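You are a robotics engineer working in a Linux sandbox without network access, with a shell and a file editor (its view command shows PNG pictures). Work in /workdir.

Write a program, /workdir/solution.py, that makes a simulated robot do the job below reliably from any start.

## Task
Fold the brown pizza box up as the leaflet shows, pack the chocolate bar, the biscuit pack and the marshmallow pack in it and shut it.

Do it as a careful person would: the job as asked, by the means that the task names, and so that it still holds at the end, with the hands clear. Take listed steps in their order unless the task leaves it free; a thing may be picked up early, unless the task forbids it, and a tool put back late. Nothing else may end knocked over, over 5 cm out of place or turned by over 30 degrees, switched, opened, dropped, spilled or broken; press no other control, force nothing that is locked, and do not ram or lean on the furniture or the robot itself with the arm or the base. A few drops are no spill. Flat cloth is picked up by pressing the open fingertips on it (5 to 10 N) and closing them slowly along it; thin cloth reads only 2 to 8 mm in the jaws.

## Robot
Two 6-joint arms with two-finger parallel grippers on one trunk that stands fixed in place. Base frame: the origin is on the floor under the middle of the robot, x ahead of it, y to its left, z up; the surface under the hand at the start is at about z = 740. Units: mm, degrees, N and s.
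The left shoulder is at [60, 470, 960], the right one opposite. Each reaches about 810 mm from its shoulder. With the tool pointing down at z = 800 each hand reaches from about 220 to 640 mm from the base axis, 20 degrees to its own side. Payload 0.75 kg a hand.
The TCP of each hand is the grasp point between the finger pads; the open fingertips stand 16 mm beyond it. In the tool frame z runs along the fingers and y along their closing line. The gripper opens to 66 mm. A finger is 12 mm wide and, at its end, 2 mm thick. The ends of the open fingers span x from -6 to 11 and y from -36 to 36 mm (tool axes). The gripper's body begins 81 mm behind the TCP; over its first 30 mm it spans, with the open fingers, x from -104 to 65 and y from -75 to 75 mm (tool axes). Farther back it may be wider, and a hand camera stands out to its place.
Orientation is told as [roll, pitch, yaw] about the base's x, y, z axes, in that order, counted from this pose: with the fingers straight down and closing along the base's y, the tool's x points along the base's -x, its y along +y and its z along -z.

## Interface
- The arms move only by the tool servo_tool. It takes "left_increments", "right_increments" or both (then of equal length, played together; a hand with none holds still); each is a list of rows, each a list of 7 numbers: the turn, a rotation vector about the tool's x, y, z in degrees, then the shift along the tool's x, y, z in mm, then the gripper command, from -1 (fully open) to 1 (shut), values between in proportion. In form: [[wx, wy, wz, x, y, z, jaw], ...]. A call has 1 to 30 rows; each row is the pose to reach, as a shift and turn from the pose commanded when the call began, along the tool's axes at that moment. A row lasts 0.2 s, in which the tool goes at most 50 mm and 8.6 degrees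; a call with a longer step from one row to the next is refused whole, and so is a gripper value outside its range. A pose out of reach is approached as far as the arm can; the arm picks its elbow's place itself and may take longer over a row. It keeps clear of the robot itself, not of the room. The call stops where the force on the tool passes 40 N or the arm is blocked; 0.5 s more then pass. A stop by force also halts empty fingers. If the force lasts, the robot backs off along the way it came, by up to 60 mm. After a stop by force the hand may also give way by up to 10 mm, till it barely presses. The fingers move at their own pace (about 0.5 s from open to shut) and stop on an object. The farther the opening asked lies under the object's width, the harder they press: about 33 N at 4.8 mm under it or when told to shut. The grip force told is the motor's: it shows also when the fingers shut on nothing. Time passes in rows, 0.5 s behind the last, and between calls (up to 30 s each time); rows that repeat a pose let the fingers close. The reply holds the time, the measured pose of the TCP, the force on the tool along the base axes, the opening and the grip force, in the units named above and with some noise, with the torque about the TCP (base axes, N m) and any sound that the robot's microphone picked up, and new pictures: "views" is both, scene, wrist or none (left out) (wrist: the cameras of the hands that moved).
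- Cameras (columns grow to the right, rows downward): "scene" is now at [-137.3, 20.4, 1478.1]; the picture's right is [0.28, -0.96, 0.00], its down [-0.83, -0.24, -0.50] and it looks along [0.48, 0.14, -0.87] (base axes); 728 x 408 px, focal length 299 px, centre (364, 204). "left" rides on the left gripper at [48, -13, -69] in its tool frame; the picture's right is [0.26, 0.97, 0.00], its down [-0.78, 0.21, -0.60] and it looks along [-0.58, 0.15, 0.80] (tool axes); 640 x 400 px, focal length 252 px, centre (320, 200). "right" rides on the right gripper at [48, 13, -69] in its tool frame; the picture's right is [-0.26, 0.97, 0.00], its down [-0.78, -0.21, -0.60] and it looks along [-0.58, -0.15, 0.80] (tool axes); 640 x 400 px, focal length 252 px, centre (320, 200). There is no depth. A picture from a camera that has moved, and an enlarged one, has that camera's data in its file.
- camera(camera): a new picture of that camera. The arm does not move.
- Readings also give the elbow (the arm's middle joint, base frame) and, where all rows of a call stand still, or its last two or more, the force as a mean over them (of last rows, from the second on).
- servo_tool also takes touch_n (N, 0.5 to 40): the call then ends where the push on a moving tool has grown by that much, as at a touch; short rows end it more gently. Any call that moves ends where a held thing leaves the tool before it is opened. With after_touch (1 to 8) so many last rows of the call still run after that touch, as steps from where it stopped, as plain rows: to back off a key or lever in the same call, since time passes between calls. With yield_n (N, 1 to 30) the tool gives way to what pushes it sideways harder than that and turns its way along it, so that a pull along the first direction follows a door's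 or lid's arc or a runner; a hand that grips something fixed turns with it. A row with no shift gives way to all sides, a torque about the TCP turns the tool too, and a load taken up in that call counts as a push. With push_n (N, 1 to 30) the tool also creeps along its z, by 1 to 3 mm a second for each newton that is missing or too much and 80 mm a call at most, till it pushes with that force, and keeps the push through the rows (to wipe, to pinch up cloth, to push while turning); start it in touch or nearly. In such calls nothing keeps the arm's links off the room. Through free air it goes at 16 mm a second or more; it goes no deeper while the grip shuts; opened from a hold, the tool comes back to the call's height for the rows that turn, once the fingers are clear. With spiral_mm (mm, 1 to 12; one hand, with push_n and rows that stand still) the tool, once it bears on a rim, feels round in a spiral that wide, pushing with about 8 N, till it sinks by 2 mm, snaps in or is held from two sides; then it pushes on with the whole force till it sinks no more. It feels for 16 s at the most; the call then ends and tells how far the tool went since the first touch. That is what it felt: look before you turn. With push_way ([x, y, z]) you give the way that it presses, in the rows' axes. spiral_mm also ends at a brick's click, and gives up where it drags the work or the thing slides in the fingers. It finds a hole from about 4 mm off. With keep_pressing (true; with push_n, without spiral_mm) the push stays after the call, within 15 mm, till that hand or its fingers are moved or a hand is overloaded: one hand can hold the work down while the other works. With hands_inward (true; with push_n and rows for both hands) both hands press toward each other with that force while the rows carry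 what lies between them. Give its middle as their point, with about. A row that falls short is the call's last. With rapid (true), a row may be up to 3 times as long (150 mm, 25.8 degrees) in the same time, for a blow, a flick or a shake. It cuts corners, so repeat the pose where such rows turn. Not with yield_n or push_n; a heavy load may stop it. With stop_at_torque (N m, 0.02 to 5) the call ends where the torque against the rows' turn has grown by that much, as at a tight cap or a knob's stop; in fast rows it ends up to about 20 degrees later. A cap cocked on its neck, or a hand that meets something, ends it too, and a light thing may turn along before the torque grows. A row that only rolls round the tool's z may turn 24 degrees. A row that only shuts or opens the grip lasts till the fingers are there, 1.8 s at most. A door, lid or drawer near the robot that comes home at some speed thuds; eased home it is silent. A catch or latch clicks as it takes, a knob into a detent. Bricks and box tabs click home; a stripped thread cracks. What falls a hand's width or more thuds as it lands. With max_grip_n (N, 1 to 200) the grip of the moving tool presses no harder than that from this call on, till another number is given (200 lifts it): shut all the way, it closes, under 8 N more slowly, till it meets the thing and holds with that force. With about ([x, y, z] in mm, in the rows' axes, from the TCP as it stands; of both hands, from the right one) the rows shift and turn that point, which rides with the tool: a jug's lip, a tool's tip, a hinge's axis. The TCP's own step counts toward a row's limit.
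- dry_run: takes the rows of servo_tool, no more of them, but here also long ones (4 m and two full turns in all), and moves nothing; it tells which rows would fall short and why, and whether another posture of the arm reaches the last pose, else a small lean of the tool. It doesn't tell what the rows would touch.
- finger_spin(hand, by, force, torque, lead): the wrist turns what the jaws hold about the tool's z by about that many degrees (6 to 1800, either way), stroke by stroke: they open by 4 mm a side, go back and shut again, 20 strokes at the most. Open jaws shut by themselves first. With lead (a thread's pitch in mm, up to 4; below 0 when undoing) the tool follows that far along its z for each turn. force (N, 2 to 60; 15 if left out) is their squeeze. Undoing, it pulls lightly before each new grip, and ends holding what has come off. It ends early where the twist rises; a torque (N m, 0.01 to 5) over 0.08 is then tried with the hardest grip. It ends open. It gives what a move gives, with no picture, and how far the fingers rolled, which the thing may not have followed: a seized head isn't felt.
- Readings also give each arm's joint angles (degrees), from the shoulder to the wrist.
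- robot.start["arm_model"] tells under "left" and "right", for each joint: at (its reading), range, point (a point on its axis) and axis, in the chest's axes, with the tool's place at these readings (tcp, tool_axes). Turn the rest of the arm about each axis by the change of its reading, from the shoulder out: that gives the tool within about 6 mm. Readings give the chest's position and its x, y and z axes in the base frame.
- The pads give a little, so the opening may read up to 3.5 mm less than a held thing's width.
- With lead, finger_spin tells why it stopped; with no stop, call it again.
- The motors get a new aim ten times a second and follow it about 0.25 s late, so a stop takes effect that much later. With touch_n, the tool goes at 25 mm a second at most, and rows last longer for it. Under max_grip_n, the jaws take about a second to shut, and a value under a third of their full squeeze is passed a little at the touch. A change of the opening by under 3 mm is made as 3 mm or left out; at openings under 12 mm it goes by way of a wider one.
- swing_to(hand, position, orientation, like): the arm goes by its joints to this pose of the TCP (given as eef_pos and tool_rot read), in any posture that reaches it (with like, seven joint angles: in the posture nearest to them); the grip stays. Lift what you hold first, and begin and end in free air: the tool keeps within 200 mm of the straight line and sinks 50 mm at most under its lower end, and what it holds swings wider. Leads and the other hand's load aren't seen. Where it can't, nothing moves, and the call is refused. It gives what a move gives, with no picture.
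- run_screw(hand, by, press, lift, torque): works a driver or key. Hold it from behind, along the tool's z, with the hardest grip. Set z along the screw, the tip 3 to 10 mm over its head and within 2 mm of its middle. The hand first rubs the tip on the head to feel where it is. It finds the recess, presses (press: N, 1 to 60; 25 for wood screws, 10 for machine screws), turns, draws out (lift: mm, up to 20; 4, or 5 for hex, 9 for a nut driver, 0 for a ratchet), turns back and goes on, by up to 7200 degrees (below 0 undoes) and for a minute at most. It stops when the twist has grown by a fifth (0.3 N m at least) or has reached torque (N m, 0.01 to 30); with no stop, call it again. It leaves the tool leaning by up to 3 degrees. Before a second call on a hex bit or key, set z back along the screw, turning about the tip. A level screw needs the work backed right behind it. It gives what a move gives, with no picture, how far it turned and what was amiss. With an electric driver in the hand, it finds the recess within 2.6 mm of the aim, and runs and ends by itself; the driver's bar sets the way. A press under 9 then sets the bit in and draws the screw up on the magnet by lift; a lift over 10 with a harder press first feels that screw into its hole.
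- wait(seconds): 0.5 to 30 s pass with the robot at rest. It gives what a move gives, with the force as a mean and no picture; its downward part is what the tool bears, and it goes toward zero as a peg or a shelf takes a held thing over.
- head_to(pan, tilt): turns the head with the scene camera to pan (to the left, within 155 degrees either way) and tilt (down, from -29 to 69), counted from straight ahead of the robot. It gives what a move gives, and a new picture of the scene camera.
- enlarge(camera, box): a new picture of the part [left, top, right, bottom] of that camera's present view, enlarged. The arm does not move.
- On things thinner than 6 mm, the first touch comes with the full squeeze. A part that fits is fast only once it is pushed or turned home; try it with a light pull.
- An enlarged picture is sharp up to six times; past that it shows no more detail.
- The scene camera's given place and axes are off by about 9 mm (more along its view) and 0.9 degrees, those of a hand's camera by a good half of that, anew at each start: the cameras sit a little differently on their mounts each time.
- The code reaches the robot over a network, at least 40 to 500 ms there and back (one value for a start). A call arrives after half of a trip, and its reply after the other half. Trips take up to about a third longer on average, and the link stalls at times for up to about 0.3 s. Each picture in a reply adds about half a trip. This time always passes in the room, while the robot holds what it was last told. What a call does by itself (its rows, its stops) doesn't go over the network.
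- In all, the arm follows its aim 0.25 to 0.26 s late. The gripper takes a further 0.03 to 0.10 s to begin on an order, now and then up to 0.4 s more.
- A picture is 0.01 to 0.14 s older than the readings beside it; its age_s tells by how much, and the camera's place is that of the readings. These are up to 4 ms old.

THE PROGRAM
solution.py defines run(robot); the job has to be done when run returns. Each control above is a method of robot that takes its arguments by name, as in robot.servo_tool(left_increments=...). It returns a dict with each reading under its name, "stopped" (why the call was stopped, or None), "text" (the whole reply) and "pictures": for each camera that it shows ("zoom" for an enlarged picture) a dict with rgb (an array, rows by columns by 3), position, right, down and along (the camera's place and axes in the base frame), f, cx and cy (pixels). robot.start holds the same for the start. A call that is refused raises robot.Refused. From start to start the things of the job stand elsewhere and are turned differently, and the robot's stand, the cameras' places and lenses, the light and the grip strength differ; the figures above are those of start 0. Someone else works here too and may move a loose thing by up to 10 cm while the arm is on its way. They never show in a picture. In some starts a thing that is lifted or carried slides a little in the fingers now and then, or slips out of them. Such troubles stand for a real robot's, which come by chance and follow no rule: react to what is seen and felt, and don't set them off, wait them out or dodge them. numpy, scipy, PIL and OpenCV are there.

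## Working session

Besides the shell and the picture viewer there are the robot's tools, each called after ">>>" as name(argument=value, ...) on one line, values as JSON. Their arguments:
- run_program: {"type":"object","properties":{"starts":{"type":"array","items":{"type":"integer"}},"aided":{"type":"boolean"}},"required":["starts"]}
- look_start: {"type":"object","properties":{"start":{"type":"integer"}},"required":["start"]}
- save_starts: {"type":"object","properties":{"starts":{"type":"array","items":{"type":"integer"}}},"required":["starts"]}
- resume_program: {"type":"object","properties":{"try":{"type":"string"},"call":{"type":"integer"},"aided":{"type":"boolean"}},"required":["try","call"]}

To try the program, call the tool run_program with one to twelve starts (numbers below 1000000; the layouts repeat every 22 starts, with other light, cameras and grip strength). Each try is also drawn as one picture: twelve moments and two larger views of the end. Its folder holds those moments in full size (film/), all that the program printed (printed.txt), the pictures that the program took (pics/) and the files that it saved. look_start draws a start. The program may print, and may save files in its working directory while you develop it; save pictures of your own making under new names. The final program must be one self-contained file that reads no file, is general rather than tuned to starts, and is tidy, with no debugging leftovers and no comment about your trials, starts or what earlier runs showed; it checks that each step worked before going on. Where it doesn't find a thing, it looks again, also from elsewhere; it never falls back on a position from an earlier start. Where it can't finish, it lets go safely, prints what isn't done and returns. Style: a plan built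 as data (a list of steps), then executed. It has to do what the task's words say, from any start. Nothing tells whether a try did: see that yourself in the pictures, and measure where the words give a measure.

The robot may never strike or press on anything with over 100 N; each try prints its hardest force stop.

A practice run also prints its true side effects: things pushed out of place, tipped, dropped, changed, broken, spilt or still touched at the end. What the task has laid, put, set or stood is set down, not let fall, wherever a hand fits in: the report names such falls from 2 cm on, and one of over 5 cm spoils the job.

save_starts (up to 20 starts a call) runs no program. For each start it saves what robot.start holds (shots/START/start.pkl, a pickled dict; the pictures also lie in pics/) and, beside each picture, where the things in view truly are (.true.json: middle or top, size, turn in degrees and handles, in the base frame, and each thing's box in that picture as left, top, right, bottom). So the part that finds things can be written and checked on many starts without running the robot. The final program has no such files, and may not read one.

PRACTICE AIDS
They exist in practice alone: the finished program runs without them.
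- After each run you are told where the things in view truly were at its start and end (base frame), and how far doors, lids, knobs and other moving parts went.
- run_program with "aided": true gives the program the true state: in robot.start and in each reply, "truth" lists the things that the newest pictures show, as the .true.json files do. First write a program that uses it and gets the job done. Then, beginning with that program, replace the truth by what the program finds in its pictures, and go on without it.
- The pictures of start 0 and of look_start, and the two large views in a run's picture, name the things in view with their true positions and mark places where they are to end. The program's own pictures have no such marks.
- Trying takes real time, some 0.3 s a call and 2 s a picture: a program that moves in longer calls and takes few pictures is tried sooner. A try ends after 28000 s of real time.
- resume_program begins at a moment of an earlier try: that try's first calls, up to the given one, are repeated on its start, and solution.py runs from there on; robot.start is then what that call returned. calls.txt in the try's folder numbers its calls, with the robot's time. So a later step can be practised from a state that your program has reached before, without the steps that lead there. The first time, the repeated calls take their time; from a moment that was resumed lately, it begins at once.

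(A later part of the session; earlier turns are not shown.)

```bash
cd /workdir; sed -n 791,1060p src/f_job.py; cat src/g_plan.py
```

```text
                return pose
        raise Failed(f'the {name} is not to be seen')

    def close_look(self, name, pose):
        """The pose of a pack in the picture that the last move brought from the left hand."""
        if DEV.fake: return pose  # DEV
        near, fit = self.eye.fit_pack(self.eye.see('left', self.arms.reply['pictures']['left'], self.arms.reply), name, pose)
        DEV.log('near', near, round(fit, 2), DEV.pack(name)); DEV.keep(self, 'left', self.arms.reply['pictures']['left'], {})  # DEV
        if fit < .6 or np.linalg.norm(near - pose) > 30:
            raise Failed(f'the {name} is no longer where it was')
        return near

    def on_pack(self, pose, grasp, height, width=None):
        """The goal that has the fingertips at a height on both sides of a pack's middle; grasp is the lean along it and the side."""
        way = turn(Z * pose[2]) @ X
        R = self.tool(grasp[0], way, grasp[1] * np.cross(Z, way))
        return Goal(np.r_[pose[:2], TABLE + height] - R @ [low_corner(R), 0, TIP_Z], R, width, REST)

    def slot(self, spot, shift=0.):
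        """The pose of a pack that lies at a spot of the box frame (X, Y, turn), shifted along X."""
        origin, B = self.eye.box()
        return np.r_[(origin + B @ [spot[0] + shift, spot[1], 0])[:2], self.eye.x[Eye.BOX][2] + spot[2]]

    def carry(self, start, end, grasp, height=105):
        """Goals that take a pack level from above one pose to above another, turning the way that is easier."""
        ends = [np.r_[end[:2], start[2] + (end[2] - start[2]) % 360 - back] for back in (0, 360)]
        return min(([self.on_pack(pose, grasp, height) for pose in np.linspace(start, end, 10)] for end in ends),
                   key=lambda goals: max(strain('left', goal.p, goal.R) for goal in goals))

    def draw_near(self, name, pose):
        """Draws a pack that lies too far out toward the left shoulder, with the fingertips resting on its top."""
        arms, hand, tall = self.arms, 'left', PACKS[name][0][2]
        out = unit(np.r_[pose[:2] - SHOULDER[hand][:2], 0])
        way = turn(Z * pose[2]) @ X
        way *= np.sign(way @ np.cross(Z, out))

        def above(R, pose, height, shift=0.):
            return Goal(np.r_[pose[:2], TABLE + tall + height] - shift * out - R @ [low_corner(R), 0, TIP_Z], R, 40, REST)
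        R = min((self.tool(lean, out, s * np.cross(Z, out)) for lean in (25, 32, 39, 46) for s in (1, -1)),
                key=lambda R: max(.6, strain(hand, above(R, pose, 0).p, R)) + 1 + R[2, 2])
        self.go_over(hand, above(R, pose, 25), height=100, views='wrist')
        pose = self.close_look(name, pose)
        pull = np.clip(np.linalg.norm(pose[:2] - SHOULDER[hand][:2]) - 560, 30, 110)
        arms.move({hand: [above(R, pose, 8), above(R, pose, -5), Goal(), Goal()]}, speed=6)
        DEV.hand(self, hand, 'on top'); DEV.log(arms.pose(hand)[0] - arms.goal[hand].p)  # DEV
        arms.move({hand: [above(R, pose, -5, pull), Goal()]}, speed=10)
        DEV.look(self, hand); DEV.hand(self, hand, 'drawn'); DEV.log(arms.pose(hand)[0] - arms.goal[hand].p, DEV.pack(name))  # DEV
        if DEV.fake: DEV.things[name]['centre'] = np.array(DEV.things[name]['centre']) - pull * out  # DEV
        self.clear(hand, height=90)

    def choose_grasp(self, name, pose, end):
        """The best way to hold a pack on its journey to another pose: the cost, the pack's pose counted from that end, the grasp."""
        low = PACKS[name][0][2] - BITE

        def cost(start, grasp):
            goals = [self.on_pack(start, grasp, low), *self.carry(start, end, grasp), self.on_pack(end, grasp, low + CARD)]
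            return max(self.cost('left', goals), 2 + (TABLE - body('left', goals[0])[:, 2].min()) / 30) + grasp[0] / 150
        ways = product((pose, pose + 180 * Z), product(range(0, 46, 5), (1, -1)))
        return min(((cost(*way), *way) for way in ways), key=lambda choice: choice[0])

    def packed(self, name):
        """Whether the last picture from the head shows this pack in the tray."""
        if DEV.fake: return name in DEV.done  # DEV
        DEV.log('inside', name, round(self.eye.in_tray(self.view, name), 2))  # DEV
        return self.eye.in_tray(self.view, name) > .42

    def holds_pack(self, name):
        """Whether the left hand's opening is the pack's width, or its height, for it may have fallen on its side."""
        _, wide, tall = PACKS[name][0]
        return tall - 5 < self.arms.width('left') < wide + 6

    def pick_up(self, name, end):
        """Closes the left hand lightly on a pack; gives the pack's pose and the grasp."""
        arms, hand, tall = self.arms, 'left', PACKS[name][0][2]
        for _ in range(3):
            cost, pose, grasp = self.choose_grasp(name, self.find_pack(name), end)
            DEV.log('grasp', grasp, round(cost, 2))  # DEV
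            if cost < 1.3 or np.linalg.norm(pose[:2] - SHOULDER[hand][:2]) < 570:
                break
            self.draw_near(name, pose)
        self.go_over(hand, self.on_pack(pose, grasp, 70, OPEN), height=130, views='wrist')
        pose = self.close_look(name, pose)
        arms.move({hand: [self.on_pack(pose, grasp, tall + 14), Goal()]}, speed=14, views='wrist')
        arms.trim(hand)
        pose = self.close_look(name, pose)
        arms.move({hand: [self.on_pack(pose, grasp, tall + 14), self.on_pack(pose, grasp, tall - BITE), Goal()]}, speed=10)
        arms.trim(hand)
        arms.move({hand: [Goal(), Goal(width=0)] + [Goal()] * 8}, max_grip_n=5)
        DEV.hand(self, hand, 'gripped')  # DEV
        if DEV.fake: arms.reply['left_grip_width'] = 40  # DEV
        if not self.holds_pack(name):
            raise Failed(f'the {name} is not between the fingers')
        return pose, grasp

    def transfer(self, name, spot, path):
        """Takes a pack from the table to above a spot of the box frame, and lets it go at the end of a path: shifts along X, heights."""
        arms, hand, low = self.arms, 'left', PACKS[name][0][2] - BITE
        pose, grasp = self.pick_up(name, self.slot(spot))
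        try:
            arms.move({hand: self.carry(pose, self.slot(spot), grasp) + [Goal()]}, carrying=True, speed=22, views='wrist')
            arms.trim(hand)
            DEV.hand(self, hand, 'above')  # DEV
            self.eye.carried = [pack_hull(name, self.slot(spot), 105 - low)]
            self.glance(hand)
            arms.move({hand: [self.on_pack(self.slot(spot, shift), grasp, low + height) for shift, height in path] + [Goal(), Goal()]},
                      carrying=True, speed=10)
        except Failed:
            if self.holds_pack(name):                   # back on the table with it
                arms.attempt({hand: [self.lifted(hand, 120), self.on_pack(pose, grasp, 105), self.on_pack(pose, grasp, low - 1.5), Goal()]}, speed=12)
            raise
        finally:
            self.eye.carried = []
        DEV.look(self, hand); DEV.hand(self, hand, 'down')  # DEV
        if DEV.fake: DEV.things[name].update(centre=np.r_[self.slot(spot)[:2], 750], yaw=self.slot(spot)[2])  # DEV
        arms.move({hand: [Goal(width=arms.width(hand) + 7), Goal(), Goal(), Goal(), self.lifted(hand, 90)]}, speed=14)
        self.clear(hand, height=130)
        self.recheck()

    def pack(self, name, down, shift):
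        """Lowers a pack into the box at an X where the fingers have room, and slides it along by so much."""
        if name in self.begun and self.packed(name):
            return
        self.begun.add(name)
        path = (0, 90), (0, 55), (0, 18), (max(shift, -4), 4), (max(shift, -4), 4), (shift, 3), (shift, -1.5)
        self.transfer(name, (down, 2, 90), np.array(path) + [0, CARD])
        DEV.packed(name)  # DEV
        if not self.packed(name):
            raise Failed(f'the {name} is not to be seen in the box')

    # ----- the lid

    def swing_lid(self):
        """The right fingertips take the lid over from behind and hold it half shut; the left ones back the box.
        A lid that is creased already is first pushed next to its crease, so that its wings pass over the ears."""
        arms, hand, R = self.arms, 'right', self.tool(45, Y, -Y)
        self.go_over('left', self.at(np.array([0, -120, 30]), R, width=0), height=110, check=True)
        arms.move({'left': [self.at(np.array([0, -100, 28]), R), Goal()]}, speed=6)

        def pushing(style, back, lid, radius, off=0.):
            (steep, side), L = style, turn(X * (back + lid))
            R = self.tool(np.interp(back + lid, (70, 150), (steep, 35)), -Y, side * X)
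            corner = 8.5 * np.clip(8 * R[:, 0] @ L[:, 2], -1, 1)
            point = on_panel('lid', (0, 147.5 + radius + corner * np.sign(R[2, 0]), -off), dict(back=back, lid=lid))
            return self.at(point - R[:, 0] * (2.5 + corner - low_corner(R)), R, width=OPEN)
        back, lid = self.eye.angle('back'), self.eye.angle('lid')
        radius, low = 25 if lid > 25 else 130, back + lid < 80
        start, upright, end = (back, lid, radius), (88, max(8, lid), radius), (90, 62, 130)
        beyond = back, lid, 215 if low else radius, 16
        style = min(product((50, 56, 62), (1, -1)), key=lambda style: self.cost(
            hand, [pushing(style, *pose) for pose in (beyond, (*start, 16), upright, end)]) - style[0] / 200)
        DEV.log('style', style, np.array(start))  # DEV
        self.go_over(hand, pushing(style, *beyond), height=200 if back + lid < 50 else 270)
        path = (*start, 16), *np.linspace(start, upright, 10), *np.linspace(upright, end, 12)
        arms.move({hand: [pushing(style, *pose) for pose in path] + [Goal(), Goal()]}, speed=14)
        DEV.hand(self, hand, 'over', 'back', 'lid', 'flap', 'right wing', 'left wing')  # DEV
        self.eye.expect('back', 88, 3)
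        self.eye.expect('lid', 64, 4)
        self.eye.expect('flap', max(50, self.eye.angle('flap')), 2)
        arms.move({'left': [self.at(np.array([0, -140, 55]), R), self.at(np.array([0, -150, 150]), R)]})
        self.recheck()
        DEV.state(self, 'swung')  # DEV
        if abs(self.slope() - 62) > 10:
            raise Failed('the lid has not come over')

    def slope(self):
        """How far the lid has come over from upright; 90 when it is shut."""
        return self.eye.angle('back') + self.eye.angle('lid') - 90

    def tip(self, hand, x, finger=0.):
        """Where a place on the fingertips' edge truly is, in the box frame."""
        (p, R), (origin, B) = self.arms.pose(hand), self.eye.box()
        return B.T @ (p + R @ [x, finger, TIP_Z] - origin)

    def back_up(self):
        """Stands the right fingertips against the top of the back wall."""
        R = min((self.tool(38, -Y, side * X) for side in (1, -1)), key=lambda R: self.cost('right', [self.at(np.array([0, 125, 35]), R)]))
        self.go_over('right', self.at(np.array([0, 135, 36]), R, width=OPEN), height=150)
        self.eye.expect('back', 86, 3)
        self.recheck()
        wall = on_panel('back', (0, 141, 0), {'back': self.eye.angle('back')})
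        self.arms.move({'right': [self.at(wall - 17 * R[:, 0] * np.sign(R[2, 0]), R), Goal()]}, speed=6)

    def on_flap(self, slope, flap, radius, off=0.):
        back = min(90, self.eye.angle('back'))
        return on_panel('flap', (0, 331 + radius, -off), dict(back=back, lid=slope + 90 - back, flap=flap))

    def guiding(self, pose, rest, shift=REST, down=0.):
        """The goal that has the front left fingertip on the flap, pushing against its spring."""
        push = turn(X * (90 + pose[0] + pose[1])) @ Z * max(0, pose[1] - rest) * .16 - down * Z
        return self.at(self.on_flap(*pose) + shift, self.tool(45, Y, -Y), STRADDLE / 2, STRADDLE, push)

    def catch_flap(self):
        """A left fingertip takes the lid over by its flap, and the right ones go to the back wall; gives the pose reached."""
        rest = self.eye.angle('flap')
        first, last = (self.slope(), rest, 27), (self.slope() + 4, rest + 10, 27)
        self.go_over('left', self.guiding((*first, 20), rest), height=160)
        self.arms.move({'left': [self.guiding(first, rest), self.guiding(last, rest), Goal()]}, speed=6)
        DEV.look(self, 'left'); DEV.hand(self, 'left', 'taken', 'back', 'lid', 'flap')  # DEV
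        self.back_up()
        return last

    def tuck_flap(self, pose):
        """The fingertip folds the flap in, slowly lest it slide off, and leads it down behind the front wall."""
        arms, hand, rest, shift = self.arms, 'left', pose[1] - 10, REST
        self.eye.expect('back', min(86.5, self.eye.angle('back')), 2)
        for goal, rows in TUCK:
            goal = max(goal[0], min(self.slope(), 80) - 1), *goal[1:]
            goals = [self.guiding(step, rest, shift, 2 * (goal[0] > 75)) for step in np.linspace(pose, goal, rows + 1)[1:]]
            arms.move({hand: goals + [Goal(), Goal()], 'right': [Goal(push=-goal.push * [1, 1, 0]) for goal in goals]}, speed=6)
            DEV.look(self, hand); DEV.hand(self, hand, f'guided {shift}', 'back', 'lid', 'flap', 'right wing', 'left wing')  # DEV
            pose, shift = goal, np.clip(shift + .7 * (self.on_flap(*goal) - self.tip(hand, 2.5, STRADDLE / 2)), -9, 9)
            if goal[0] < 76:
                self.eye.expect('lid', goal[0] + 91 - self.eye.angle('back'), 4)
                self.eye.expect('flap', goal[1] - 6, 8)
                self.recheck()
                DEV.state(self)  # DEV
                if self.slope() > goal[0] + 7.5:
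                    raise Failed('the flap has slid from under the fingertip')
        top = self.tip(hand, 2.5, -STRADDLE / 2)
        path = [self.at(top, self.tool(lean, Y, -Y), -w / 2, w, -2 * Z) for lean, w in ((38, 36), (31, 36), (25, 39), (22, 45), (22, 52), (22, 58))]
        arms.move({hand: path + [Goal()], 'right': [Goal(push=REST)]}, spin=4)
        DEV.look(self, hand); DEV.hand(self, hand, 'rolled', 'back', 'lid', 'flap', 'right wing', 'left wing')  # DEV
        self.press_lid(self.tool(22, Y, -Y), min(top[1], -62), 58)
        arms.move({'right': [Goal(arms.goal['right'].p + self.eye.box()[1] @ Y * 20)]})

    def press_lid(self, R, y, width):
        """The rear left fingertip presses the lid down level with the rim, and waits for the creases to settle."""
        arms, hand = self.arms, 'left'
        goals = [self.at(np.array([0, y, z]), R, -width / 2, width, -push * Z) for z, push in ((66, 1), (54, 3))]
        for _ in range(4):
            arms.move({hand: goals + [Goal()] * 3}, speed=5)
            DEV.look(self, hand); DEV.hand(self, hand, 'pressed', 'back', 'lid', 'flap', 'right wing', 'left wing')  # DEV
            excess = self.tip(hand, 2.5, -width / 2)[2] - 53.5
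            if excess < 1.2 or arms.force(hand)[2] > 12:
                break
            goals = [Goal(push=arms.goal[hand].push - min(3, 1 + excess / 2) * Z)]
        arms.move({hand: [Goal()] * 25})
        arms.move({hand: [self.relaxed(hand, 0), self.lifted(hand, 130)]}, speed=8)

    def inspect_lid(self):
        self.clear(*HANDS)
        for name in ('back', 'lid', 'flap'):
            self.eye.expect(name, 90, 3)
        self.recheck('back', 'lid')
        DEV.state(self)  # DEV

    def shut(self):
        """Swings the lid over, tucks its flap in and presses it home."""
        if self.slope() < 76:
            if 'lid' in self.begun:                     # the flap may have been folded further
                self.eye.expect('flap', 56, 8)
                self.recheck('flap')
            self.begun.add('lid')
            self.swing_lid()
            self.tuck_flap(self.catch_flap())
            self.inspect_lid()
        if 76 <= self.slope() < 87:
            R = self.tool(22, Y, -Y)
            self.go_over('left', self.at(np.array([0, -66, 105]), R, width=0), check=True)
            self.press_lid(R, -66, 0)
            self.inspect_lid()
        if self.slope() < 85:
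            raise Failed('the lid does not stay shut')


# ------------------------------------------------------------------------------------------- the plan

CLOSE, NEAR = (10, 14, 3.5), (14, 20, 20)               # how near its station the box has to be: x, y, yaw
TRIES = 4
TRIES = 3  # DEV
# Each step: what it does, how near its station the box is brought first (None: left where it is), action, arguments.
PLAN = [
    ('find the blank', None, Job.survey, ()),
    ('find where the hands truly are', None, Job.calibrate, ()),
    ('make room for the box', None, Job.make_room, ()),
    ('stand the right side up', CLOSE, Job.stand_side, ('right',)),
    ('stand the left side up', CLOSE, Job.stand_side, ('left',)),
    ('fold the right front ear in', CLOSE, Job.fold_ear, ('right', -1)),
    ('fold the left front ear in', CLOSE, Job.fold_ear, ('left', -1)),
    ('fold the right back ear in', CLOSE, Job.fold_ear, ('right', 1)),
    ('fold the left back ear in', CLOSE, Job.fold_ear, ('left', 1)),
    ('raise the front wall', CLOSE, Job.raise_front, ()),
    ('roll the inner wall over and lock its tabs', None, Job.roll_inner, ()),
    ('crease the back wall and fold the flap', CLOSE, Job.raise_back, ()),
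    ('fold the left wing', CLOSE, Job.stand_wing, ('left',)),
    ('fold the right wing', CLOSE, Job.stand_wing, ('right',)),
    ('raise the back wall', CLOSE, Job.lift_lid, ()),
    ('pack the chocolate bar', NEAR, Job.pack, ('chocolate bar', -42, 0)),
    ('pack the biscuit pack', None, Job.pack, ('biscuit pack', 20, -27)),
    ('pack the marshmallow pack', None, Job.pack, ('marshmallow pack', 51, -4)),
    ('shut the lid and tuck its flap in', None, Job.shut, ())]


def perform(robot, job, words, slack, action, arguments):
    """Does a step; after a failure the hands withdraw, the box is looked at anew and the step begins again."""
    for attempt in range(TRIES):
        try:
            if attempt and job.overview:
                job.recheck(*job.eye.limp)
            if slack:
                job.drag(np.array(slack) / (1.4 if attempt else 1))
            action(job, *arguments)
            return True
        except (Failed, robot.Refused) as trouble:
            print(f'{words}: {trouble}')
            DEV.trouble(job)  # DEV
            job.withdraw()
    return False


def run(robot):
    job = Job(robot)
    for k, step in enumerate(PLAN):
        if not perform(robot, job, *step):
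            print('Not done:', '; '.join(words for words, *_ in PLAN[k:]))
            return
    print('The box is folded, packed and shut.')
```

```bash
cd /workdir; ls runs | tail -30; cat S; cat L; ./S 093 'pack|grasp|near|reach|short|drawn|on top' 220 | grep -A40 -i '74' | head -90
```

```text
091_start207
091_start208
091_start209
091_start210
091_start211
091_start212
092_start118
092_start203
092_start206
092_start209
092_start22
092_start24
092_start30
092_start52
092_start71
092_start74
092_start78
092_start96
093_start113
093_start116
093_start120
093_start125
093_start128
093_start131
093_start140
093_start162
093_start209
093_start22
093_start74
093_start96
#!/bin/bash
# short log: S RUNDIRPREFIX [regex] [cols]
for d in /workdir/runs/$1*; do echo "# ${d##*/}"; cat $d/log.txt | grep -E "${2:-TROUBLE|STOP|GAVE|END|gauge|sought|poor|heard}" | sed 's/  */ /g; s/\[ /[/g' | cut -c1-${3:-170}; done
#!/bin/bash
# L RUN FROM TO [cols]
grep -v "stops so far" /workdir/runs/$1*/log.txt | awk -v a=$2 -v b=$3 '$1>=a && $1<=b' | sed 's/  */ /g; s/\[ /[/g; s/<run_path>.//' | cut -c1-${4:-180}
630 near [541.7 291.6 274.9] 0.89 [551. 293. 95.]
631 near [541.7 291.6 274.9] 0.87 [551. 293. 95.]
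640 packed [43.1 0.7 13. ] -89.0 0
640 inside marshmallow pack 0.94
# 093_start120
466 == 15 pack the chocolate bar t 1052.2
467 pack chocolate bar [304. 238.5 -1.4] 0.76 [309. 230. -4.]
467 grasp (35, -1) 1.01
468 near [302. 239. 177.6] 0.76 [309. 230. -4.]
469 near [336.7 275.2 175.1] -0.77 [346. 146. -1.]
469 TROUBLE perform pack transfer pick_up close_look <run_path>.Failed: the chocolate bar is no longer where it was
473 pack chocolate bar [344. 156. 0.3] 0.77 [346. 146. -1.]
473 grasp (35, -1) 1.01
474 near [342. 155.5 180.3] 0.78 [346. 146. -1.]
475 near [342. 155.5 180.3] 0.75 [346. 146. -1.]
484 packed [-43.1 4.2 10. ] -90.0 0
484 == 16 pack the biscuit pack t 1100.7
485 pack biscuit pack [362.4 371.8 27.6] 0.98 [371. 362. -153.]
485 grasp (30, -1) 0.7
486 near [361.3 371.8 207.9] 0.95 [371. 362. -153.]
487 near [362.4 371.8 207.6] 0.91 [371. 362. -153.]
497 packed [-5.2 4.8 13. ] 90.0 0
497 inside biscuit pack 0.91
497 == 17 pack the marshmallow pack t 1135.6
498 pack marshmallow pack [444. 269.5 -1.8] 0.91 [451. 258. -4.]
498 grasp (30, -1) 0.7
499 near [444.5 268. 177.5] 0.84 [451. 258. -4.]
500 near [445. 268.4 177.5] 0.79 [451. 258. -4.]
509 packed [40.9 4.7 13. ] -90.0 0
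509 inside marshmallow pack 0.98
# 093_start125
521 == 15 pack the chocolate bar t 1260.3
522 pack chocolate bar [373. 267. 91.4] 0.75 [369. 263. 92.]
522 grasp (35, -1) 1.02
523 near [371.6 265.5 272.8] 0.82 [369. 263. 92.]
524 near [371.1 265.5 272.8] 0.79 [369. 263. 92.]
533 packed [-41. 2.3 10. ] -90.0 0
533 == 16 pack the biscuit pack t 1298.7
534 pack biscuit pack [546.8 283.3 73.4] 0.95 [543. 278. -107.]
534 grasp (30, -1) 0.72
535 near [543.3 282.3 253.8] 0.99 [543. 278. -107.]
536 near [543.2 281.8 253.8] 0.99 [543. 278. -107.]
545 packed [-4.1 2.9 13. ] 91.0 0
545 inside biscuit pack 0.89
545 == 17 pack the marshmallow pack t 1335.5
546 pack marshmallow pack [690.3 274.3 81.6] 0.9 [685. 266. 78.]
546 grasp (0, 1) 2.27
547 near [681.1 271.1 76.3] 0.86 [685. 266. 78.]
548 on top l [-242 -296 20] [-253 -334 20] F [-1 0 2] w 38.9 g 0.1
550 drawn l [-154 -322 19] [-165 -359 19] F [-7 2 0] w 38.9 g 0.1
552 pack marshmallow pack [599.8 299. 76. ] 0.89 [599. 294. 78.]
552 grasp (15, -1) 0.92
553 near [599.1 298.1 258.1] 0.92 [599. 294. 78.]
554 near [598.7 298.7 258.1] 0.9 [599. 294. 78.]
564 packed [42.9 2.5 13. ] -90.0 0
564 inside marshmallow pack 0.92
# 093_start128
504 == 15 pack the chocolate bar t 1053.1
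505 pack chocolate bar [341.3 291.3 57.5] 0.75 [339. 286. -125.]
505 grasp (35, -1) 1.03
506 near [340.1 289.1 234.7] 0.77 [339. 286. -125.]
507 near [340.1 289.1 235.1] 0.74 [339. 286. -125.]
516 packed [-43.1 4.2 10. ] 91.0 0
516 == 16 pack the biscuit pack t 1085.7
517 pack biscuit pack [582. 255.2 91.7] 0.98 [578. 252. 89.]
517 grasp (30, -1) 0.73
518 near [577.5 255.5 269.3] 0.97 [578. 252. 89.]
519 near [577.5 257. 268.9] 0.94 [578. 252. 89.]
523 TROUBLE perform pack transfer move <run_path>.Stopped: a move ended early: stopped in row 8 (left hand): the held thing left the tool; the commanded pose is now the measured one
526 inside biscuit pack 0.0
527 pack biscuit pack [574. 255.9 86.8] 0.99 [571. 252. 87.]
527 grasp (30, -1) 0.73
528 near [570.9 255.1 267.5] 0.97 [571. 252. 87.]
529 near [571. 256.1 267.5] 0.94 [571. 252. 87.]
538 packed [-8.1 4.9 13. ] -90.0 0
538 inside biscuit pack 0.91
538 == 17 pack the marshmallow pack t 1148.1
539 pack marshmallow pack [481.1 371.4 13.1] 0.97 [480. 368. 14.]
539 grasp (25, -1) 0.67
540 near [479.6 371.5 193.8] 0.9 [480. 368. 14.]
541 near [480.2 371.2 193.8] 0.86 [480. 368. 14.]
551 packed [43.9 5.8 13. ] -91.0 0
551 inside marshmallow pack 0.96
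# 093_start131
546 == 15 pack the chocolate bar t 1159.8
547 pack chocolate bar [393.2 245.1 83.7] 0.72 [395. 243. 85.]
547 grasp (35, -1) 1.01
548 near [392. 242.7 265.1] 0.83 [395. 243. 85.]
549 near [391.5 243.3 265.5] 0.8 [395. 243. 85.]
558 packed [-43. 2.8 10. ] -90.0 0
```

```bash
cd /workdir; cat dev/hooks.py dev/run.py dev/all.py; cat dev/fake8.py; cat dev/fake9.py
```

```text
import pickle, traceback, base64
np.set_printoptions(precision=1, suppress=True, linewidth=220)
SHORT = {'front wall': 'front', 'wall top': 'rim', 'inner wall': 'inner', 'back wall': 'back', 'right lid wing': 'right wing', 'left lid wing': 'left wing', 'lid flap': 'flap', 'front flap': 'flap', 'tuck flap': 'flap'}
def abbr(k): return ''.join(w[0] for w in k.split()) if ' ' in k else k
class Dev:
    def __init__(s): s.done = set(); s.n = 0; s.things = {}; s.f = open('log.txt', 'w'); s.fake = s.torque = False; s.reply = None
    def called(s, r):
        s.n += 1; t = r.get('truth')
        for x in (t['things'] if isinstance(t, dict) else t) if t else []:
            k = x['name'].replace('brown pizza box ', ''); s.things[SHORT.get(k, k)] = x
        heard = [l[:200] for l in r.get('text', '').split('\n') if l.strip() and not re.match(r'(time_s|left_|right_|chest|head pan|(left|right) joints allow|stopped|stops so far)', l)] if 'left_eef_pos' in r else []
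        if heard: s.log('   TEXT', heard)
        if r.get('stopped'): s.log('   STOP', r['stopped'][:120])
    def log(s, *a): print(s.n, *a, file=s.f); s.f.flush()
    def true(s, k): return s.things['brown pizza box']['tilt'] if k == 'floor' and s.things else s.things[k]['now'] if k in s.things else np.nan
    def state(s, job, tag=''):
        e = job.eye; b = s.things.get('brown pizza box')
        s.log(tag, 'box', e.x[e.BOX], round(getattr(e, 'share', 0), 2), *([b['centre'], b['yaw'] % 360, b['tilt']] if b else []), ' '.join(f'{abbr(k)} {e.angle(k):.0f}~{e.doubt(k):.0f}/{s.true(k):.0f}' for k in NAMES if (abs(e.angle(k)) > 1 or abs(s.true(k)) > 1) and not abs(e.angle(k) - 90) + abs(s.true(k) - 90) < 3))
    def hand(s, job, h, tag='', *panels):
        o, B = job.eye.box(); p, R = job.arms.pose(h); w = job.arms.width(h); g = job.arms.goal[h]
        s.log(tag, h[0], *[np.int32(np.round(B.T @ (p + R @ [low_corner(B.T @ R), k * w / 2, TIP_Z] - o))) for k in (-1, 1)], 'F', np.int32(B.T @ job.arms.force(h)), *(['T', np.int32(100 * B.T @ job.arms.torque(h))] if s.torque else []), 'w', w, 'g', job.arms.reply[h + '_grasp_force'], *[f'{abbr(k)} {s.true(k):.1f}' for k in panels]); s.save(job, f's{s.n:03d}')
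    def trouble(s, job):
        e = traceback.format_exc(); s.log('TROUBLE', ' '.join(re.findall(r'line \d+, in (\w+)', e)), e.strip().split('\n')[-1][:200]); [s.hand(job, h, 'exc') for h in HANDS]; s.state(job)
    def keep(s, job, camera, picture, options):
        pic = dict(picture, rgb=cv2.imencode('.png', np.asarray(picture['rgb']))[1])
        pickle.dump(dict(camera=camera, picture=pic, reply={k: v for k, v in job.arms.reply.items() if k not in ('pictures', 'truth')}, options=options, things=s.things,
                         eye={a: b for a, b in vars(job.eye).items() if a != 'last'}), open(f'v{s.n:03d}_{camera}.pkl', 'wb'))
    def pack(s, k): t = s.things.get(k); return np.array([*t['centre'][:2], t['yaw']]) if t else None
    def packed(s, name):
        s.done.add(name); t = s.things.get(name); b = s.things.get('brown pizza box')
        if t and b: s.log('packed', turn(-Z * b['yaw']) @ (np.array(t['centre']) - b['centre']), wrap(t['yaw'] - b['yaw']), t.get('tilt'))
    def look(s, job, h): job.arms.call('camera', camera=h)
    def draw(s, job):
        if s.fake: return
        view, x, goal, miss = job.eye.last; im = np.uint8(255 * (view.rgb / 255.) ** .7).copy(); pose, fr = job.eye.scene(view, x); im[view.hidden[::2, ::2] > 0, 2] |= 64
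        for i, P in OUTLINES:
            Q = np.c_[P, np.full(len(P), 1.5)] @ fr[0][i].T + fr[1][i]
            if ((Q - pose[0]) @ pose[1][:, 2] > 10).all(): cv2.polylines(im, [np.int32(view.project(pose, Q) * 4)], True, (255, 0, 255), 1, cv2.LINE_AA, 2)
        for u, m in zip(goal, miss): cv2.circle(im, tuple(np.int32(u + .5).tolist()), 1, (255, 255, 0) if abs(m) < 1.5 else (255, 0, 0), -1)
        cv2.imwrite(f'fit{s.n:03d}_{view.camera}.jpg', im[:, :, ::-1])
    def save(s, job, k):
        if s.fake: return
        d = dict(n=s.n, things=s.things, eye={a: b for a, b in vars(job.eye).items() if a != 'last'}, goal={h: vars(g) for h, g in job.arms.goal.items()}, arms={a: getattr(job.arms, a) for a in ('sent', 'q', 'way')},
                 job={a: b for a, b in vars(job).items() if a not in ('eye', 'arms') and not isinstance(b, View)})
        pickle.dump(d, open(f'ck{k:02d}.pkl' if isinstance(k, int) else k + '.pkl', 'wb'))
    def load(s, job, blob):
        d = pickle.loads(base64.b64decode(blob)); s.n = d['n']; s.things = d['things']; vars(job.eye).update(d['eye']); job.eye.gains.update({k:np.exp([BROWN[0]-v[0],0,BROWN[1]-v[1]]) for k,v in vars(job.eye).pop('card',{}).items()}); vars(job.arms).update(d['arms']); vars(job).update(d['job'])
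        job.arms.goal = {h: Goal(**g) for h, g in d['goal'].items()}
DEV = Dev()
AID = False
def run(robot):
    DEV.fake = robot.fake_box if type(robot).__name__ == 'Fake' else False; DEV.n = -1; DEV.called(robot.start)
    job = Job(robot); first = 0
    if DEV.fake: DEV.things = robot.things
    if RESUME:
        first = RESUME[0] + 1; DEV.load(job, RESUME[1]); DEV.fake and type(robot).resume(robot, job); job.overview = job.view = job.eye.see('scene', job.arms.call('camera', camera='scene')['pictures']['scene'], job.arms.reply)
    try:
        for k, step in list(enumerate(PLAN))[first:]:
            DEV.step = k; DEV.log('==', k, step[0], 't', job.arms.reply['time_s'])
            if not perform(robot, job, *step): DEV.log('GAVE UP'); break
            DEV.state(job, f'ck{k}'); DEV.save(job, k)
    except Exception:
        DEV.trouble(job); print('EXC', traceback.format_exc().strip().split('\n')[-1][:80])
    DEV.log('END t', job.arms.reply['time_s'])

"""python3 dev/fake8.py x y yaw : reach and leaflet/table-edge clearance in layout 8 with that station"""
import sys,os,re
st=[float(a) for a in sys.argv[1:4]]; sys.argv=sys.argv[:1]+['8']; os.environ['K']='8_%d'%os.getpid()
src=open('/workdir/dev/fake2.py').read(); exec(src[:src.index('for n in (sys.argv')])
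A=np.array([413,-482,740.]); d=np.array([.674,.738,0]); n=np.array([-.738,.674,0]); up=-n*np.sin(np.radians(32))+[0,0,np.cos(np.radians(32))]; N=np.cross(d,up); N*=np.sign(N@n)
def leaf(Q):
    Q=Q-A; a,b,c=Q@d,Q@up,Q@N; out=np.hypot(np.maximum(0,np.maximum(-a,a-420)),np.maximum(0,np.maximum(-b,b-297)))
    return np.where(out>0,np.hypot(out,c),c).min()
chk=Fake.chk; L={}
def chk2(s,h,p,R):
    m=chk(s,h,p,R); k=getattr(s.G['DEV'],'step',0); Q=np.vstack(body.cloud(h,p,R,s.w[h])); L[k]=min(L.get(k,(999,)),(leaf(Q),h[0],s.n))
    low=Q[Q[:,2]<746]
    if len(low): L[k+.5]=min(L.get(k+.5,(999,)),(((low[:,0]-220-low[:,1])/1.414).min(),'edge',s.n))
    return m
Fake.chk=chk2
G={'__name__':'x'}; exec(compile(open('/workdir/solution.py').read(),'solution.py','exec'),G)
if st: G['STATION'][:]=st
f=Fake(8,G); patch(G,8)
if st: f.fake_box=st
import shutil; G['run'](f); print(''.join(l for l in open('log.txt') if re.search(os.environ.get('G','station|spot|base|TROUBLE'),l))); shutil.rmtree(D_)
s=G['STATION']; T=G['turn'](G['Z']*s[2]); card=leaf(np.vstack([np.c_[P,0*P[:,0]] for i,P in G['OUTLINES']])@T.T+[s[0],s[1],742])
print(st,'card %.0f'%(card/.85),'| reach',' '.join(f'{k}:{v[0]:.0f}{v[1]}' for k,v in f.worst.items() if v[0]<20),'| leaf',' '.join(f'{k}:{v[0]:.0f}{v[1]}@{v[2]}' for k,v in L.items() if v[0]<25),'|',' '.join(f.msgs[:8]))
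"""python3 dev/fake9.py N : the plan with the box at random places within its slack; worst joint margins for each step"""
import sys,os,re
N=int(sys.argv[1]); lay=int(sys.argv[2]) if len(sys.argv)>2 else 0; sys.argv=sys.argv[:1]+['0']; os.environ['K']='9_%d'%os.getpid()
src=open('/workdir/dev/fake2.py').read(); exec(src[:src.index('for n in (sys.argv')])
chk=Fake.chk; W={}; rng=np.random.default_rng(1)
def chk2(s,h,p,R):
    m=chk(s,h,p,R); k=getattr(s.G['DEV'],'step',0); q=s.G['joints_of'](h,p,R); D=np.linalg.norm(p-199.8*R[:,2]-s.G['SHOULDER'][h])
    w=W.setdefault((k,h),{}); v=w.setdefault(s.run,[0,0,999,0]); w[s.run]=[max(v[0],D),max(v[1],abs(q[3])),min(v[2],q[4]),max(v[3],abs(q[5]))]
    return m
Fake.chk=chk2; boxes=[]
for run in range(N):
    G={'__name__':'x'}; exec(compile(open('/workdir/solution.py').read(),'solution.py','exec'),G)
    f=Fake(lay,G); patch(G,lay); f.run=run; off=np.array([(1,1,1),(1,1,-1),(-1,1,1),(-1,-1,1),(1,-1,-1),(-1,1,-1),(1,-1,1),(-1,-1,-1),(0,0,0)][run])*(9,13,3.2)*float(os.environ.get('S',1)); boxes.append(off)
    def drag(job,slack): job.eye.x[G['Eye'].BOX]=job.station()+off
    G['Job'].drag=drag; G['run'](f)
import shutil; shutil.rmtree(D_)
for (k,h),w in sorted(W.items()):
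    A=np.array(list(w.values())); bad=(A[:,0]>596)|(A[:,1]>115)|(A[:,2]<9)|(A[:,3]>168)
    if bad.any(): print(k,G['PLAN'][k][0][:22],h,' '.join(f'{r}:{np.int32(a).tolist()}'.replace(' ','') for r,a in zip(np.array(list(w))[bad],A[bad])))
```

```bash
cd /workdir; ./L 093_start74 520 700 260 | sed -n '/== 1[4-7]/,$p' | head -70; ls runs/093_start74 | head -50
```

```text
536 == 14 raise the back wall t 1116.6
536 station [414. -28. 178.] [418. -28.3 176.8] [0. 0.]
536 gauge left wing 100.3 0.14 103.1 100.4
541 hold [0. 5. -8.7] l [-57 -2 2] [9 -2 2] F [0 0 18] w 66.0 g 0.1
541 base [0. -0.8 -0.6] [0. 0.6 -0.8] [np.float64(0.9), 0.5, np.float64(0.8)]
541 [[8, -51, 124, 80, 51, -145], [22, -67, 119, 51, 41, -99], [37, -68, 104, 18, 50, -53], [47, -59, 84, 1, 71, -31], [56, -41, 54, -7, 98, -21]]
544 wing r [81 244 25] [83 244 26] F [0 2 4] w 2.0 g 17.3 rw 101.4 back 0.6 lid 0.0
546 up r [80 71 143] [82 70 143] F [5 10 -4] w 2.0 g 16.8 rw 99.3 back 83.3 lid 0.6
547 left r [59 178 145] [89 175 149] F [0 0 -3] w 30.3 g 0.1 rw 99.9 back 23.9 lid 0.6
550 ck14 box [416.2 -26. 176.9] 0.81 [420.0, -21.0, 741.0] 177.0 0 back 22~1/24 lid -0~1/-1 flap 53~0/51 rbe 83~2/82 rw 99~3/100 lbe 87~0/85 lw 101~0/100
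550 == 15 pack the chocolate bar t 1157.4
550 station [418. -40. 180.] [416.2 -26. 176.9] [0. 0.]
551 pack chocolate bar [609.3 243.8 9.5] 0.85 [606. 248. -171.]
551 grasp (25, 1) 1.2
552 near [603. 241.6 8.8] 0.86 [606. 248. -171.]
553 near [602. 241.5 8.1] 0.74 [606. 248. -171.]
555 gripped l [-175 -257 2] [-167 -296 2] F [0 0 1] w 39.8 g 7.1
556 above l [-21 2 106] [-61 2 106] F [9 -8 0] w 39.8 g 7.2
557 poor hand fit 0.46
559 down l [-22 3 6] [-62 3 5] F [6 -5 2] w 39.8 g 6.5
562 packed [-41.4 5.8 10. ] -90.0 0
562 inside chocolate bar 0.86
562 ck15 box [418.1 -25.7 176.5] 0.8 [422.0, -21.0, 741.0] 177.0 0 back 22~1/24 lid -0~1/-1 flap 53~0/51 rbe 83~2/82 rw 99~3/100 lbe 87~0/85 lw 101~0/100
562 == 16 pack the biscuit pack t 1189.3
563 pack biscuit pack [660.2 329. 169.4] 0.97 [657. 335. -12.]
563 grasp (20, 1) 0.76
564 near [654.9 330.3 347.3] 1.0 [657. 335. -12.]
565 near [654.3 329.9 347.6] 0.99 [657. 335. -12.]
567 gripped l [-210 -348 6] [-217 -388 6] F [0 0 3] w 40.8 g 7.0
569 above l [43 1 102] [2 2 102] F [6 -7 0] w 40.8 g 6.7
570 poor hand fit 0.59
572 down l [13 4 15] [-28 4 16] F [8 -8 5] w 40.5 g 6.1
575 packed [1.9 1.1 13. ] 89.0 0
575 inside biscuit pack 0.88
575 ck16 box [426.4 -29.9 176.6] 0.79 [431.0, -25.0, 741.0] 177.0 0 back 21~1/23 lid 0~1/-1 flap 53~0/51 rbe 83~2/82 rw 99~3/100 lbe 87~0/85 lw 101~0/100
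575 == 17 pack the marshmallow pack t 1223.5
576 pack marshmallow pack [672.6 38.2 67.7] 0.94 [673. 44. -109.]
576 grasp (30, -1) 3.54
577 TEXT ['left hand out of reach, approached as far as the arm can: row 28 (row 28: joint 2 at its end (1 is at the shoulder); short by 14.0 mm and 1.0 degrees)']
577 TROUBLE perform pack transfer pick_up draw_near go_over move Stopped: a move ended early: left hand out of reach, approached as far as the arm can: row 28 (row 28: joint 2 at its end (1 is at the shoulder); short by 14.0 mm and 1.0 degrees)
577 exc l [-227 -67 54] [-249 -101 54] F [-8 5 0] w 40.5 g 0.0
577 exc r [104 393 291] [114 364 291] F [0 0 0] w 30.3 g 0.0
577 box [426.4 -29.9 176.6] 0.79 [431.0, -25.0, 741.0] 177.0 0 back 21~1/23 lid 0~1/-1 flap 53~0/51 rbe 83~2/82 rw 99~3/100 lbe 87~0/85 lw 101~0/100
580 inside marshmallow pack 0.03
581 pack marshmallow pack [672.6 38.2 67.7] 0.94 [673. 44. -109.]
581 grasp (30, -1) 3.54
582 near [665.8 38.2 250.1] 0.89 [673. 44. -109.]
583 TEXT ['left hand out of reach, approached as far as the arm can: row 1 (row 1: joint 2 at its end (1 is at the shoulder); short by 7.0 mm and 1.0 degrees)']
583 TROUBLE perform pack transfer pick_up draw_near move Stopped: a move ended early: left hand out of reach, approached as far as the arm can: row 1 (row 1: joint 2 at its end (1 is at the shoulder); short by 7.0 mm and 1.0 degrees)
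583 exc l [-229 -66 51] [-251 -100 51] F [2 -1 0] w 40.5 g 0.1
583 exc r [94 408 293] [116 346 293] F [1 0 -1] w 66.0 g 0.1
583 box [426.5 -29.9 176.6] 0.78 [431.0, -25.0, 741.0] 177.0 0 back 21~1/23 lid 0~1/-1 flap 53~0/51 rbe 83~2/82 rw 99~3/100 lbe 87~0/85 lw 101~0/100
586 inside marshmallow pack 0.03
587 pack marshmallow pack [672.6 38.2 67.7] 0.94 [673. 44. -109.]
587 grasp (30, -1) 3.54
588 TEXT ['left hand out of reach, approached as far as the arm can: row 28 (row 28: joint 2 at its end (1 is at the shoulder); short by 12.0 mm and 1.0 degrees)']
588 TROUBLE perform pack transfer pick_up draw_near go_over move Stopped: a move ended early: left hand out of reach, approached as far as the arm can: row 28 (row 28: joint 2 at its end (1 is at the shoulder); short by 12.0 mm and 1.0 degrees)
588 exc l [-229 -63 66] [-250 -98 66] F [-2 1 2] w 40.8 g 0.0
588 exc r [95 409 291] [117 347 291] F [-1 -1 0] w 66.0 g 0.1
588 box [426.5 -29.9 176.6] 0.79 [431.0, -25.0, 741.0] 177.0 0 back 21~1/23 lid 0~1/-1 flap 53~0/51 rbe 83~2/82 rw 100~3/100 lbe 87~0/85 lw 100~0/100
590 GAVE UP
590 END t 1277.0
calls.txt
ck00.pkl
ck01.pkl
ck02.pkl
ck03.pkl
ck04.pkl
ck05.pkl
ck06.pkl
ck07.pkl
ck08.pkl
ck09.pkl
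ck10.pkl
ck11.pkl
ck12.pkl
ck13.pkl
ck14.pkl
ck15.pkl
ck16.pkl
film
film.png
fit004_scene.jpg
fit011_scene.jpg
fit019_left.jpg
fit019_scene.jpg
fit024_scene.jpg
fit027_scene.jpg
fit031_scene.jpg
fit033_scene.jpg
fit035_scene.jpg
fit037_scene.jpg
fit039_scene.jpg
fit041_scene.jpg
fit043_scene.jpg
fit047_scene.jpg
fit049_scene.jpg
fit051_scene.jpg
fit053_scene.jpg
fit058_scene.jpg
fit062_scene.jpg
fit064_scene.jpg
fit066_scene.jpg
fit068_scene.jpg
fit070_scene.jpg
fit072_scene.jpg
fit074_scene.jpg
fit079_right.jpg
fit079_scene.jpg
fit096_right.jpg
fit096_scene.jpg
fit112_right.jpg
```

```bash
cd /workdir; cat dev/fake2.py; cat dev/body.py 2>/dev/null | head -40
```

```text
"""kinematics-only stand-in: python3 dev/fake2.py START..  (reach, step size, clearance, python errors of solution.py)"""
import sys,os,pickle,json,numpy as np
D_=f'/workdir/tmp/f{os.environ.get("K",0)}'; os.makedirs(D_,exist_ok=True); os.chdir(D_); sys.path.insert(0,'/workdir/dev'); import body
from scipy.spatial.transform import Rotation as Rot
from scipy.spatial import cKDTree
class Fake:
    class Refused(Exception): pass
    def __init__(s,n,G):
        s.worst={}; s.G=G; s.start=pickle.load(open(f'/workdir/shots/{n}/start.pkl','rb')); d={}
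        for c in ['scene','left','right']:
            for x in json.load(open(f'/workdir/shots/{n}/pics/000_{c}.true.json'))['things']: d[x['name']]=x
        s.things=d; b=d['brown pizza box']; s.fake_box=eval(os.environ['BOX']) if 'BOX' in os.environ else [*b['centre'][:2],b['yaw']%360]
        s.st=dict(s.start,left_grasp_force=10,right_grasp_force=10); s.n=0; s.w={'left':66,'right':66}; s.P={h:G['read_pose'](s.st,h) for h in s.w}; s.rows=0; s.pics=0; s.msgs=[]
    def resume(s,job):
        for h in s.w: s.P[h]=job.arms.sent[h]=(job.arms.goal[h].p,job.arms.goal[h].R); s.w[h]=job.arms.goal[h].width
        job.eye.x[:30]=0
    def chk(s,h,p,R):
        G=s.G; q=G['joints_of'](h,p,R); D=np.linalg.norm(p-199.8*R[:,2]-G['SHOULDER'][h]); bad=[]
        k=getattr(G['DEV'],'step',0); m=max((min(603-D,(70-q[1]-78.8)*3),h[0]+'f'),(q[4]*2,h[0]+'p'),((175-abs(q[3]))/2,h[0]+'r'),((175-abs(q[5]))/2,h[0]+'6'),key=lambda v:-v[0]); s.worst[k]=min(s.worst.get(k,(999,)),m)
        if D>592: bad.append(f'far{D:.0f}')
        if q[4]<8 or q[4]>125: bad.append('pitch')
        if q[1]+78.8>67: bad.append(f'sh{q[1]+78.8:.0f}')
        if abs(q[3])>170 or abs(q[5])>172: bad.append(f'roll{q[3]:.0f},{q[4]:.0f},{q[5]:.0f}')
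        p0,R0=s.P[h]
        if np.linalg.norm(p-p0)>49.5 or np.linalg.norm(G['turn_of'](R@R0.T))>8.55: bad.append('STEP')
        o=G['OTHER'][h]; A=body.cloud(h,p,R,s.w[h])
        if np.linalg.norm(p-s.P[o][0])<400:
            d=body.clearance(A,body.cloud(o,*s.P[o],s.w[o]))
            if d<15: bad.append(f'hands{d:.0f}'); os.environ.get('V') and print(s.n,h,round(d),p.round(),R[:,0].round(1),s.P[o][0].round(),s.P[o][1][:,0].round(1))
        if A[0][:,2].min()<745: bad.append(f'table{A[0][:,2].min():.0f}')
        Q=np.vstack(A); s.worst[k]=min(s.worst[k],(np.maximum(Q[:,0]-170,Q[:,2]-880).min(),h[0]+'P'))
        if ((Q[:,0]<178)&(Q[:,2]<895)).any(): bad.append('plate')
        s.P[h]=(p,R); s.st[h+'_eef_pos']=list(p); s.st[h+'_tool_rot']=list(Rot.from_matrix(R@G['DOWN']).as_euler('xyz',degrees=True)); s.st[h+'_grip_width']=s.w[h]
        return f'{s.n}{h[0]}:{",".join(bad)}' if bad else None
    def out(s):
        r=dict(s.st); r['pictures']=dict(s.start['pictures']); r['pictures']['zoom']=r['pictures']['scene']; return r
    def servo_tool(s,**k):
        s.n+=1; s.n=s.G['DEV'].n+1; P=dict(s.P); ms={}; s.pics+=bool(k.get('views'))
        n=len(k.get('left_increments') or k['right_increments']); s.rows+=n
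        for i in range(n):
            for h in ('left','right'):
                if h+'_increments' in k:
                    r=k[h+'_increments'][i]; p,R=P[h]; s.w[h]=max(2,33*(1-r[6])); m=s.chk(h,p+R@r[3:6],R@Rot.from_rotvec(np.radians(r[:3])).as_matrix())
                    if m: ms.setdefault(h,[]).append(m)
        for m in ms.values(): s.msgs.append(m[len(m)//2])
        return s.out()
    def __getattr__(s,name):
        def f(**k): s.n+=1; s.pics+=1; return s.out()
        return f
def patch(G,n):
    G['Eye'].fit_pack=lambda e,v,name,pose=None,inside=False:(G['DEV'].pack(name),1)
    if n%22!=8: G['Eye'].bulk=lambda e,v:np.zeros(G['MAP'].shape[:2],np.float32)
    else:
        import glob,cv2
        d=pickle.load(open(sorted(glob.glob('/workdir/runs/090_start%s/v[0-9]*.pkl'%os.environ.get('O',30)))[-3],'rb')); d['picture']['rgb']=cv2.imdecode(d['picture']['rgb'],-1)
        def th(job,pan,tilt):
            job.arms.call('head_to',pan=pan,tilt=tilt); job.eye.x[:6]=d['eye']['x'][:6]; job.eye.gains=d['eye']['gains']; job.overview=job.eye.see('scene',d['picture'],d['reply'])
        G['Job'].turn_head=th
for n in (sys.argv[1:] if sys.argv[1]!='all' else range(22)):
    G={'__name__':'x'}; exec(compile(open('/workdir/solution.py').read(),'solution.py','exec'),G)
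    f=Fake(int(n),G); patch(G,int(n)); G['run'](f); os.environ.get('W') and (print(' '.join(f'{k}:{v[0]:.0f}{v[1]}' for k,v in f.worst.items() if v[0]<25)) or sys.exit()); print('start',n,'calls',f.n,'pics',f.pics,'s',f.rows//5,' '.join(f.msgs[:14]),len(f.msgs) or '')
import numpy as np
from scipy.spatial import cKDTree
def _box(lo,hi,s=12):
    g=[np.linspace(a,b,max(2,int((b-a)/s)+1)) for a,b in zip(lo,hi)]
    P=np.stack(np.meshgrid(*g),-1).reshape(-1,3)
    return P[((P==lo)|(P==hi)).any(1)]
def body(h,w):
    sg=-1 if h=='left' else 1
    P=[_box([-32,-75,-115],[28,75,-81]),_box([-30,-28,-225],[32,28,-115]),_box([-108,-24,-150],[-60,24,-98]),_box([-62,-12,-150],[-30,12,-125]),_box([30,sg*13-10,-90],[66,sg*13+10,-62])]
    F=[]
    for s in (-1,1):
        for d in np.arange(0,98,6.):
            t=min(2+d*.36,25); x0=-4-min(d*.33,22); x1=8+min(d*.42,27)
            for x in np.linspace(x0,x1,2+int(d/20)):
                for y in (0,t): F.append([x,s*(w/2+y),16-d])
    return np.vstack(P),np.array(F)
def cloud(h,p,R,w):
    a,f=body(h,w); return a@R.T+p, f@R.T+p
def clearance(A,Bc):
    return cKDTree(np.vstack(A)).query(np.vstack(Bc))[0].min()
```

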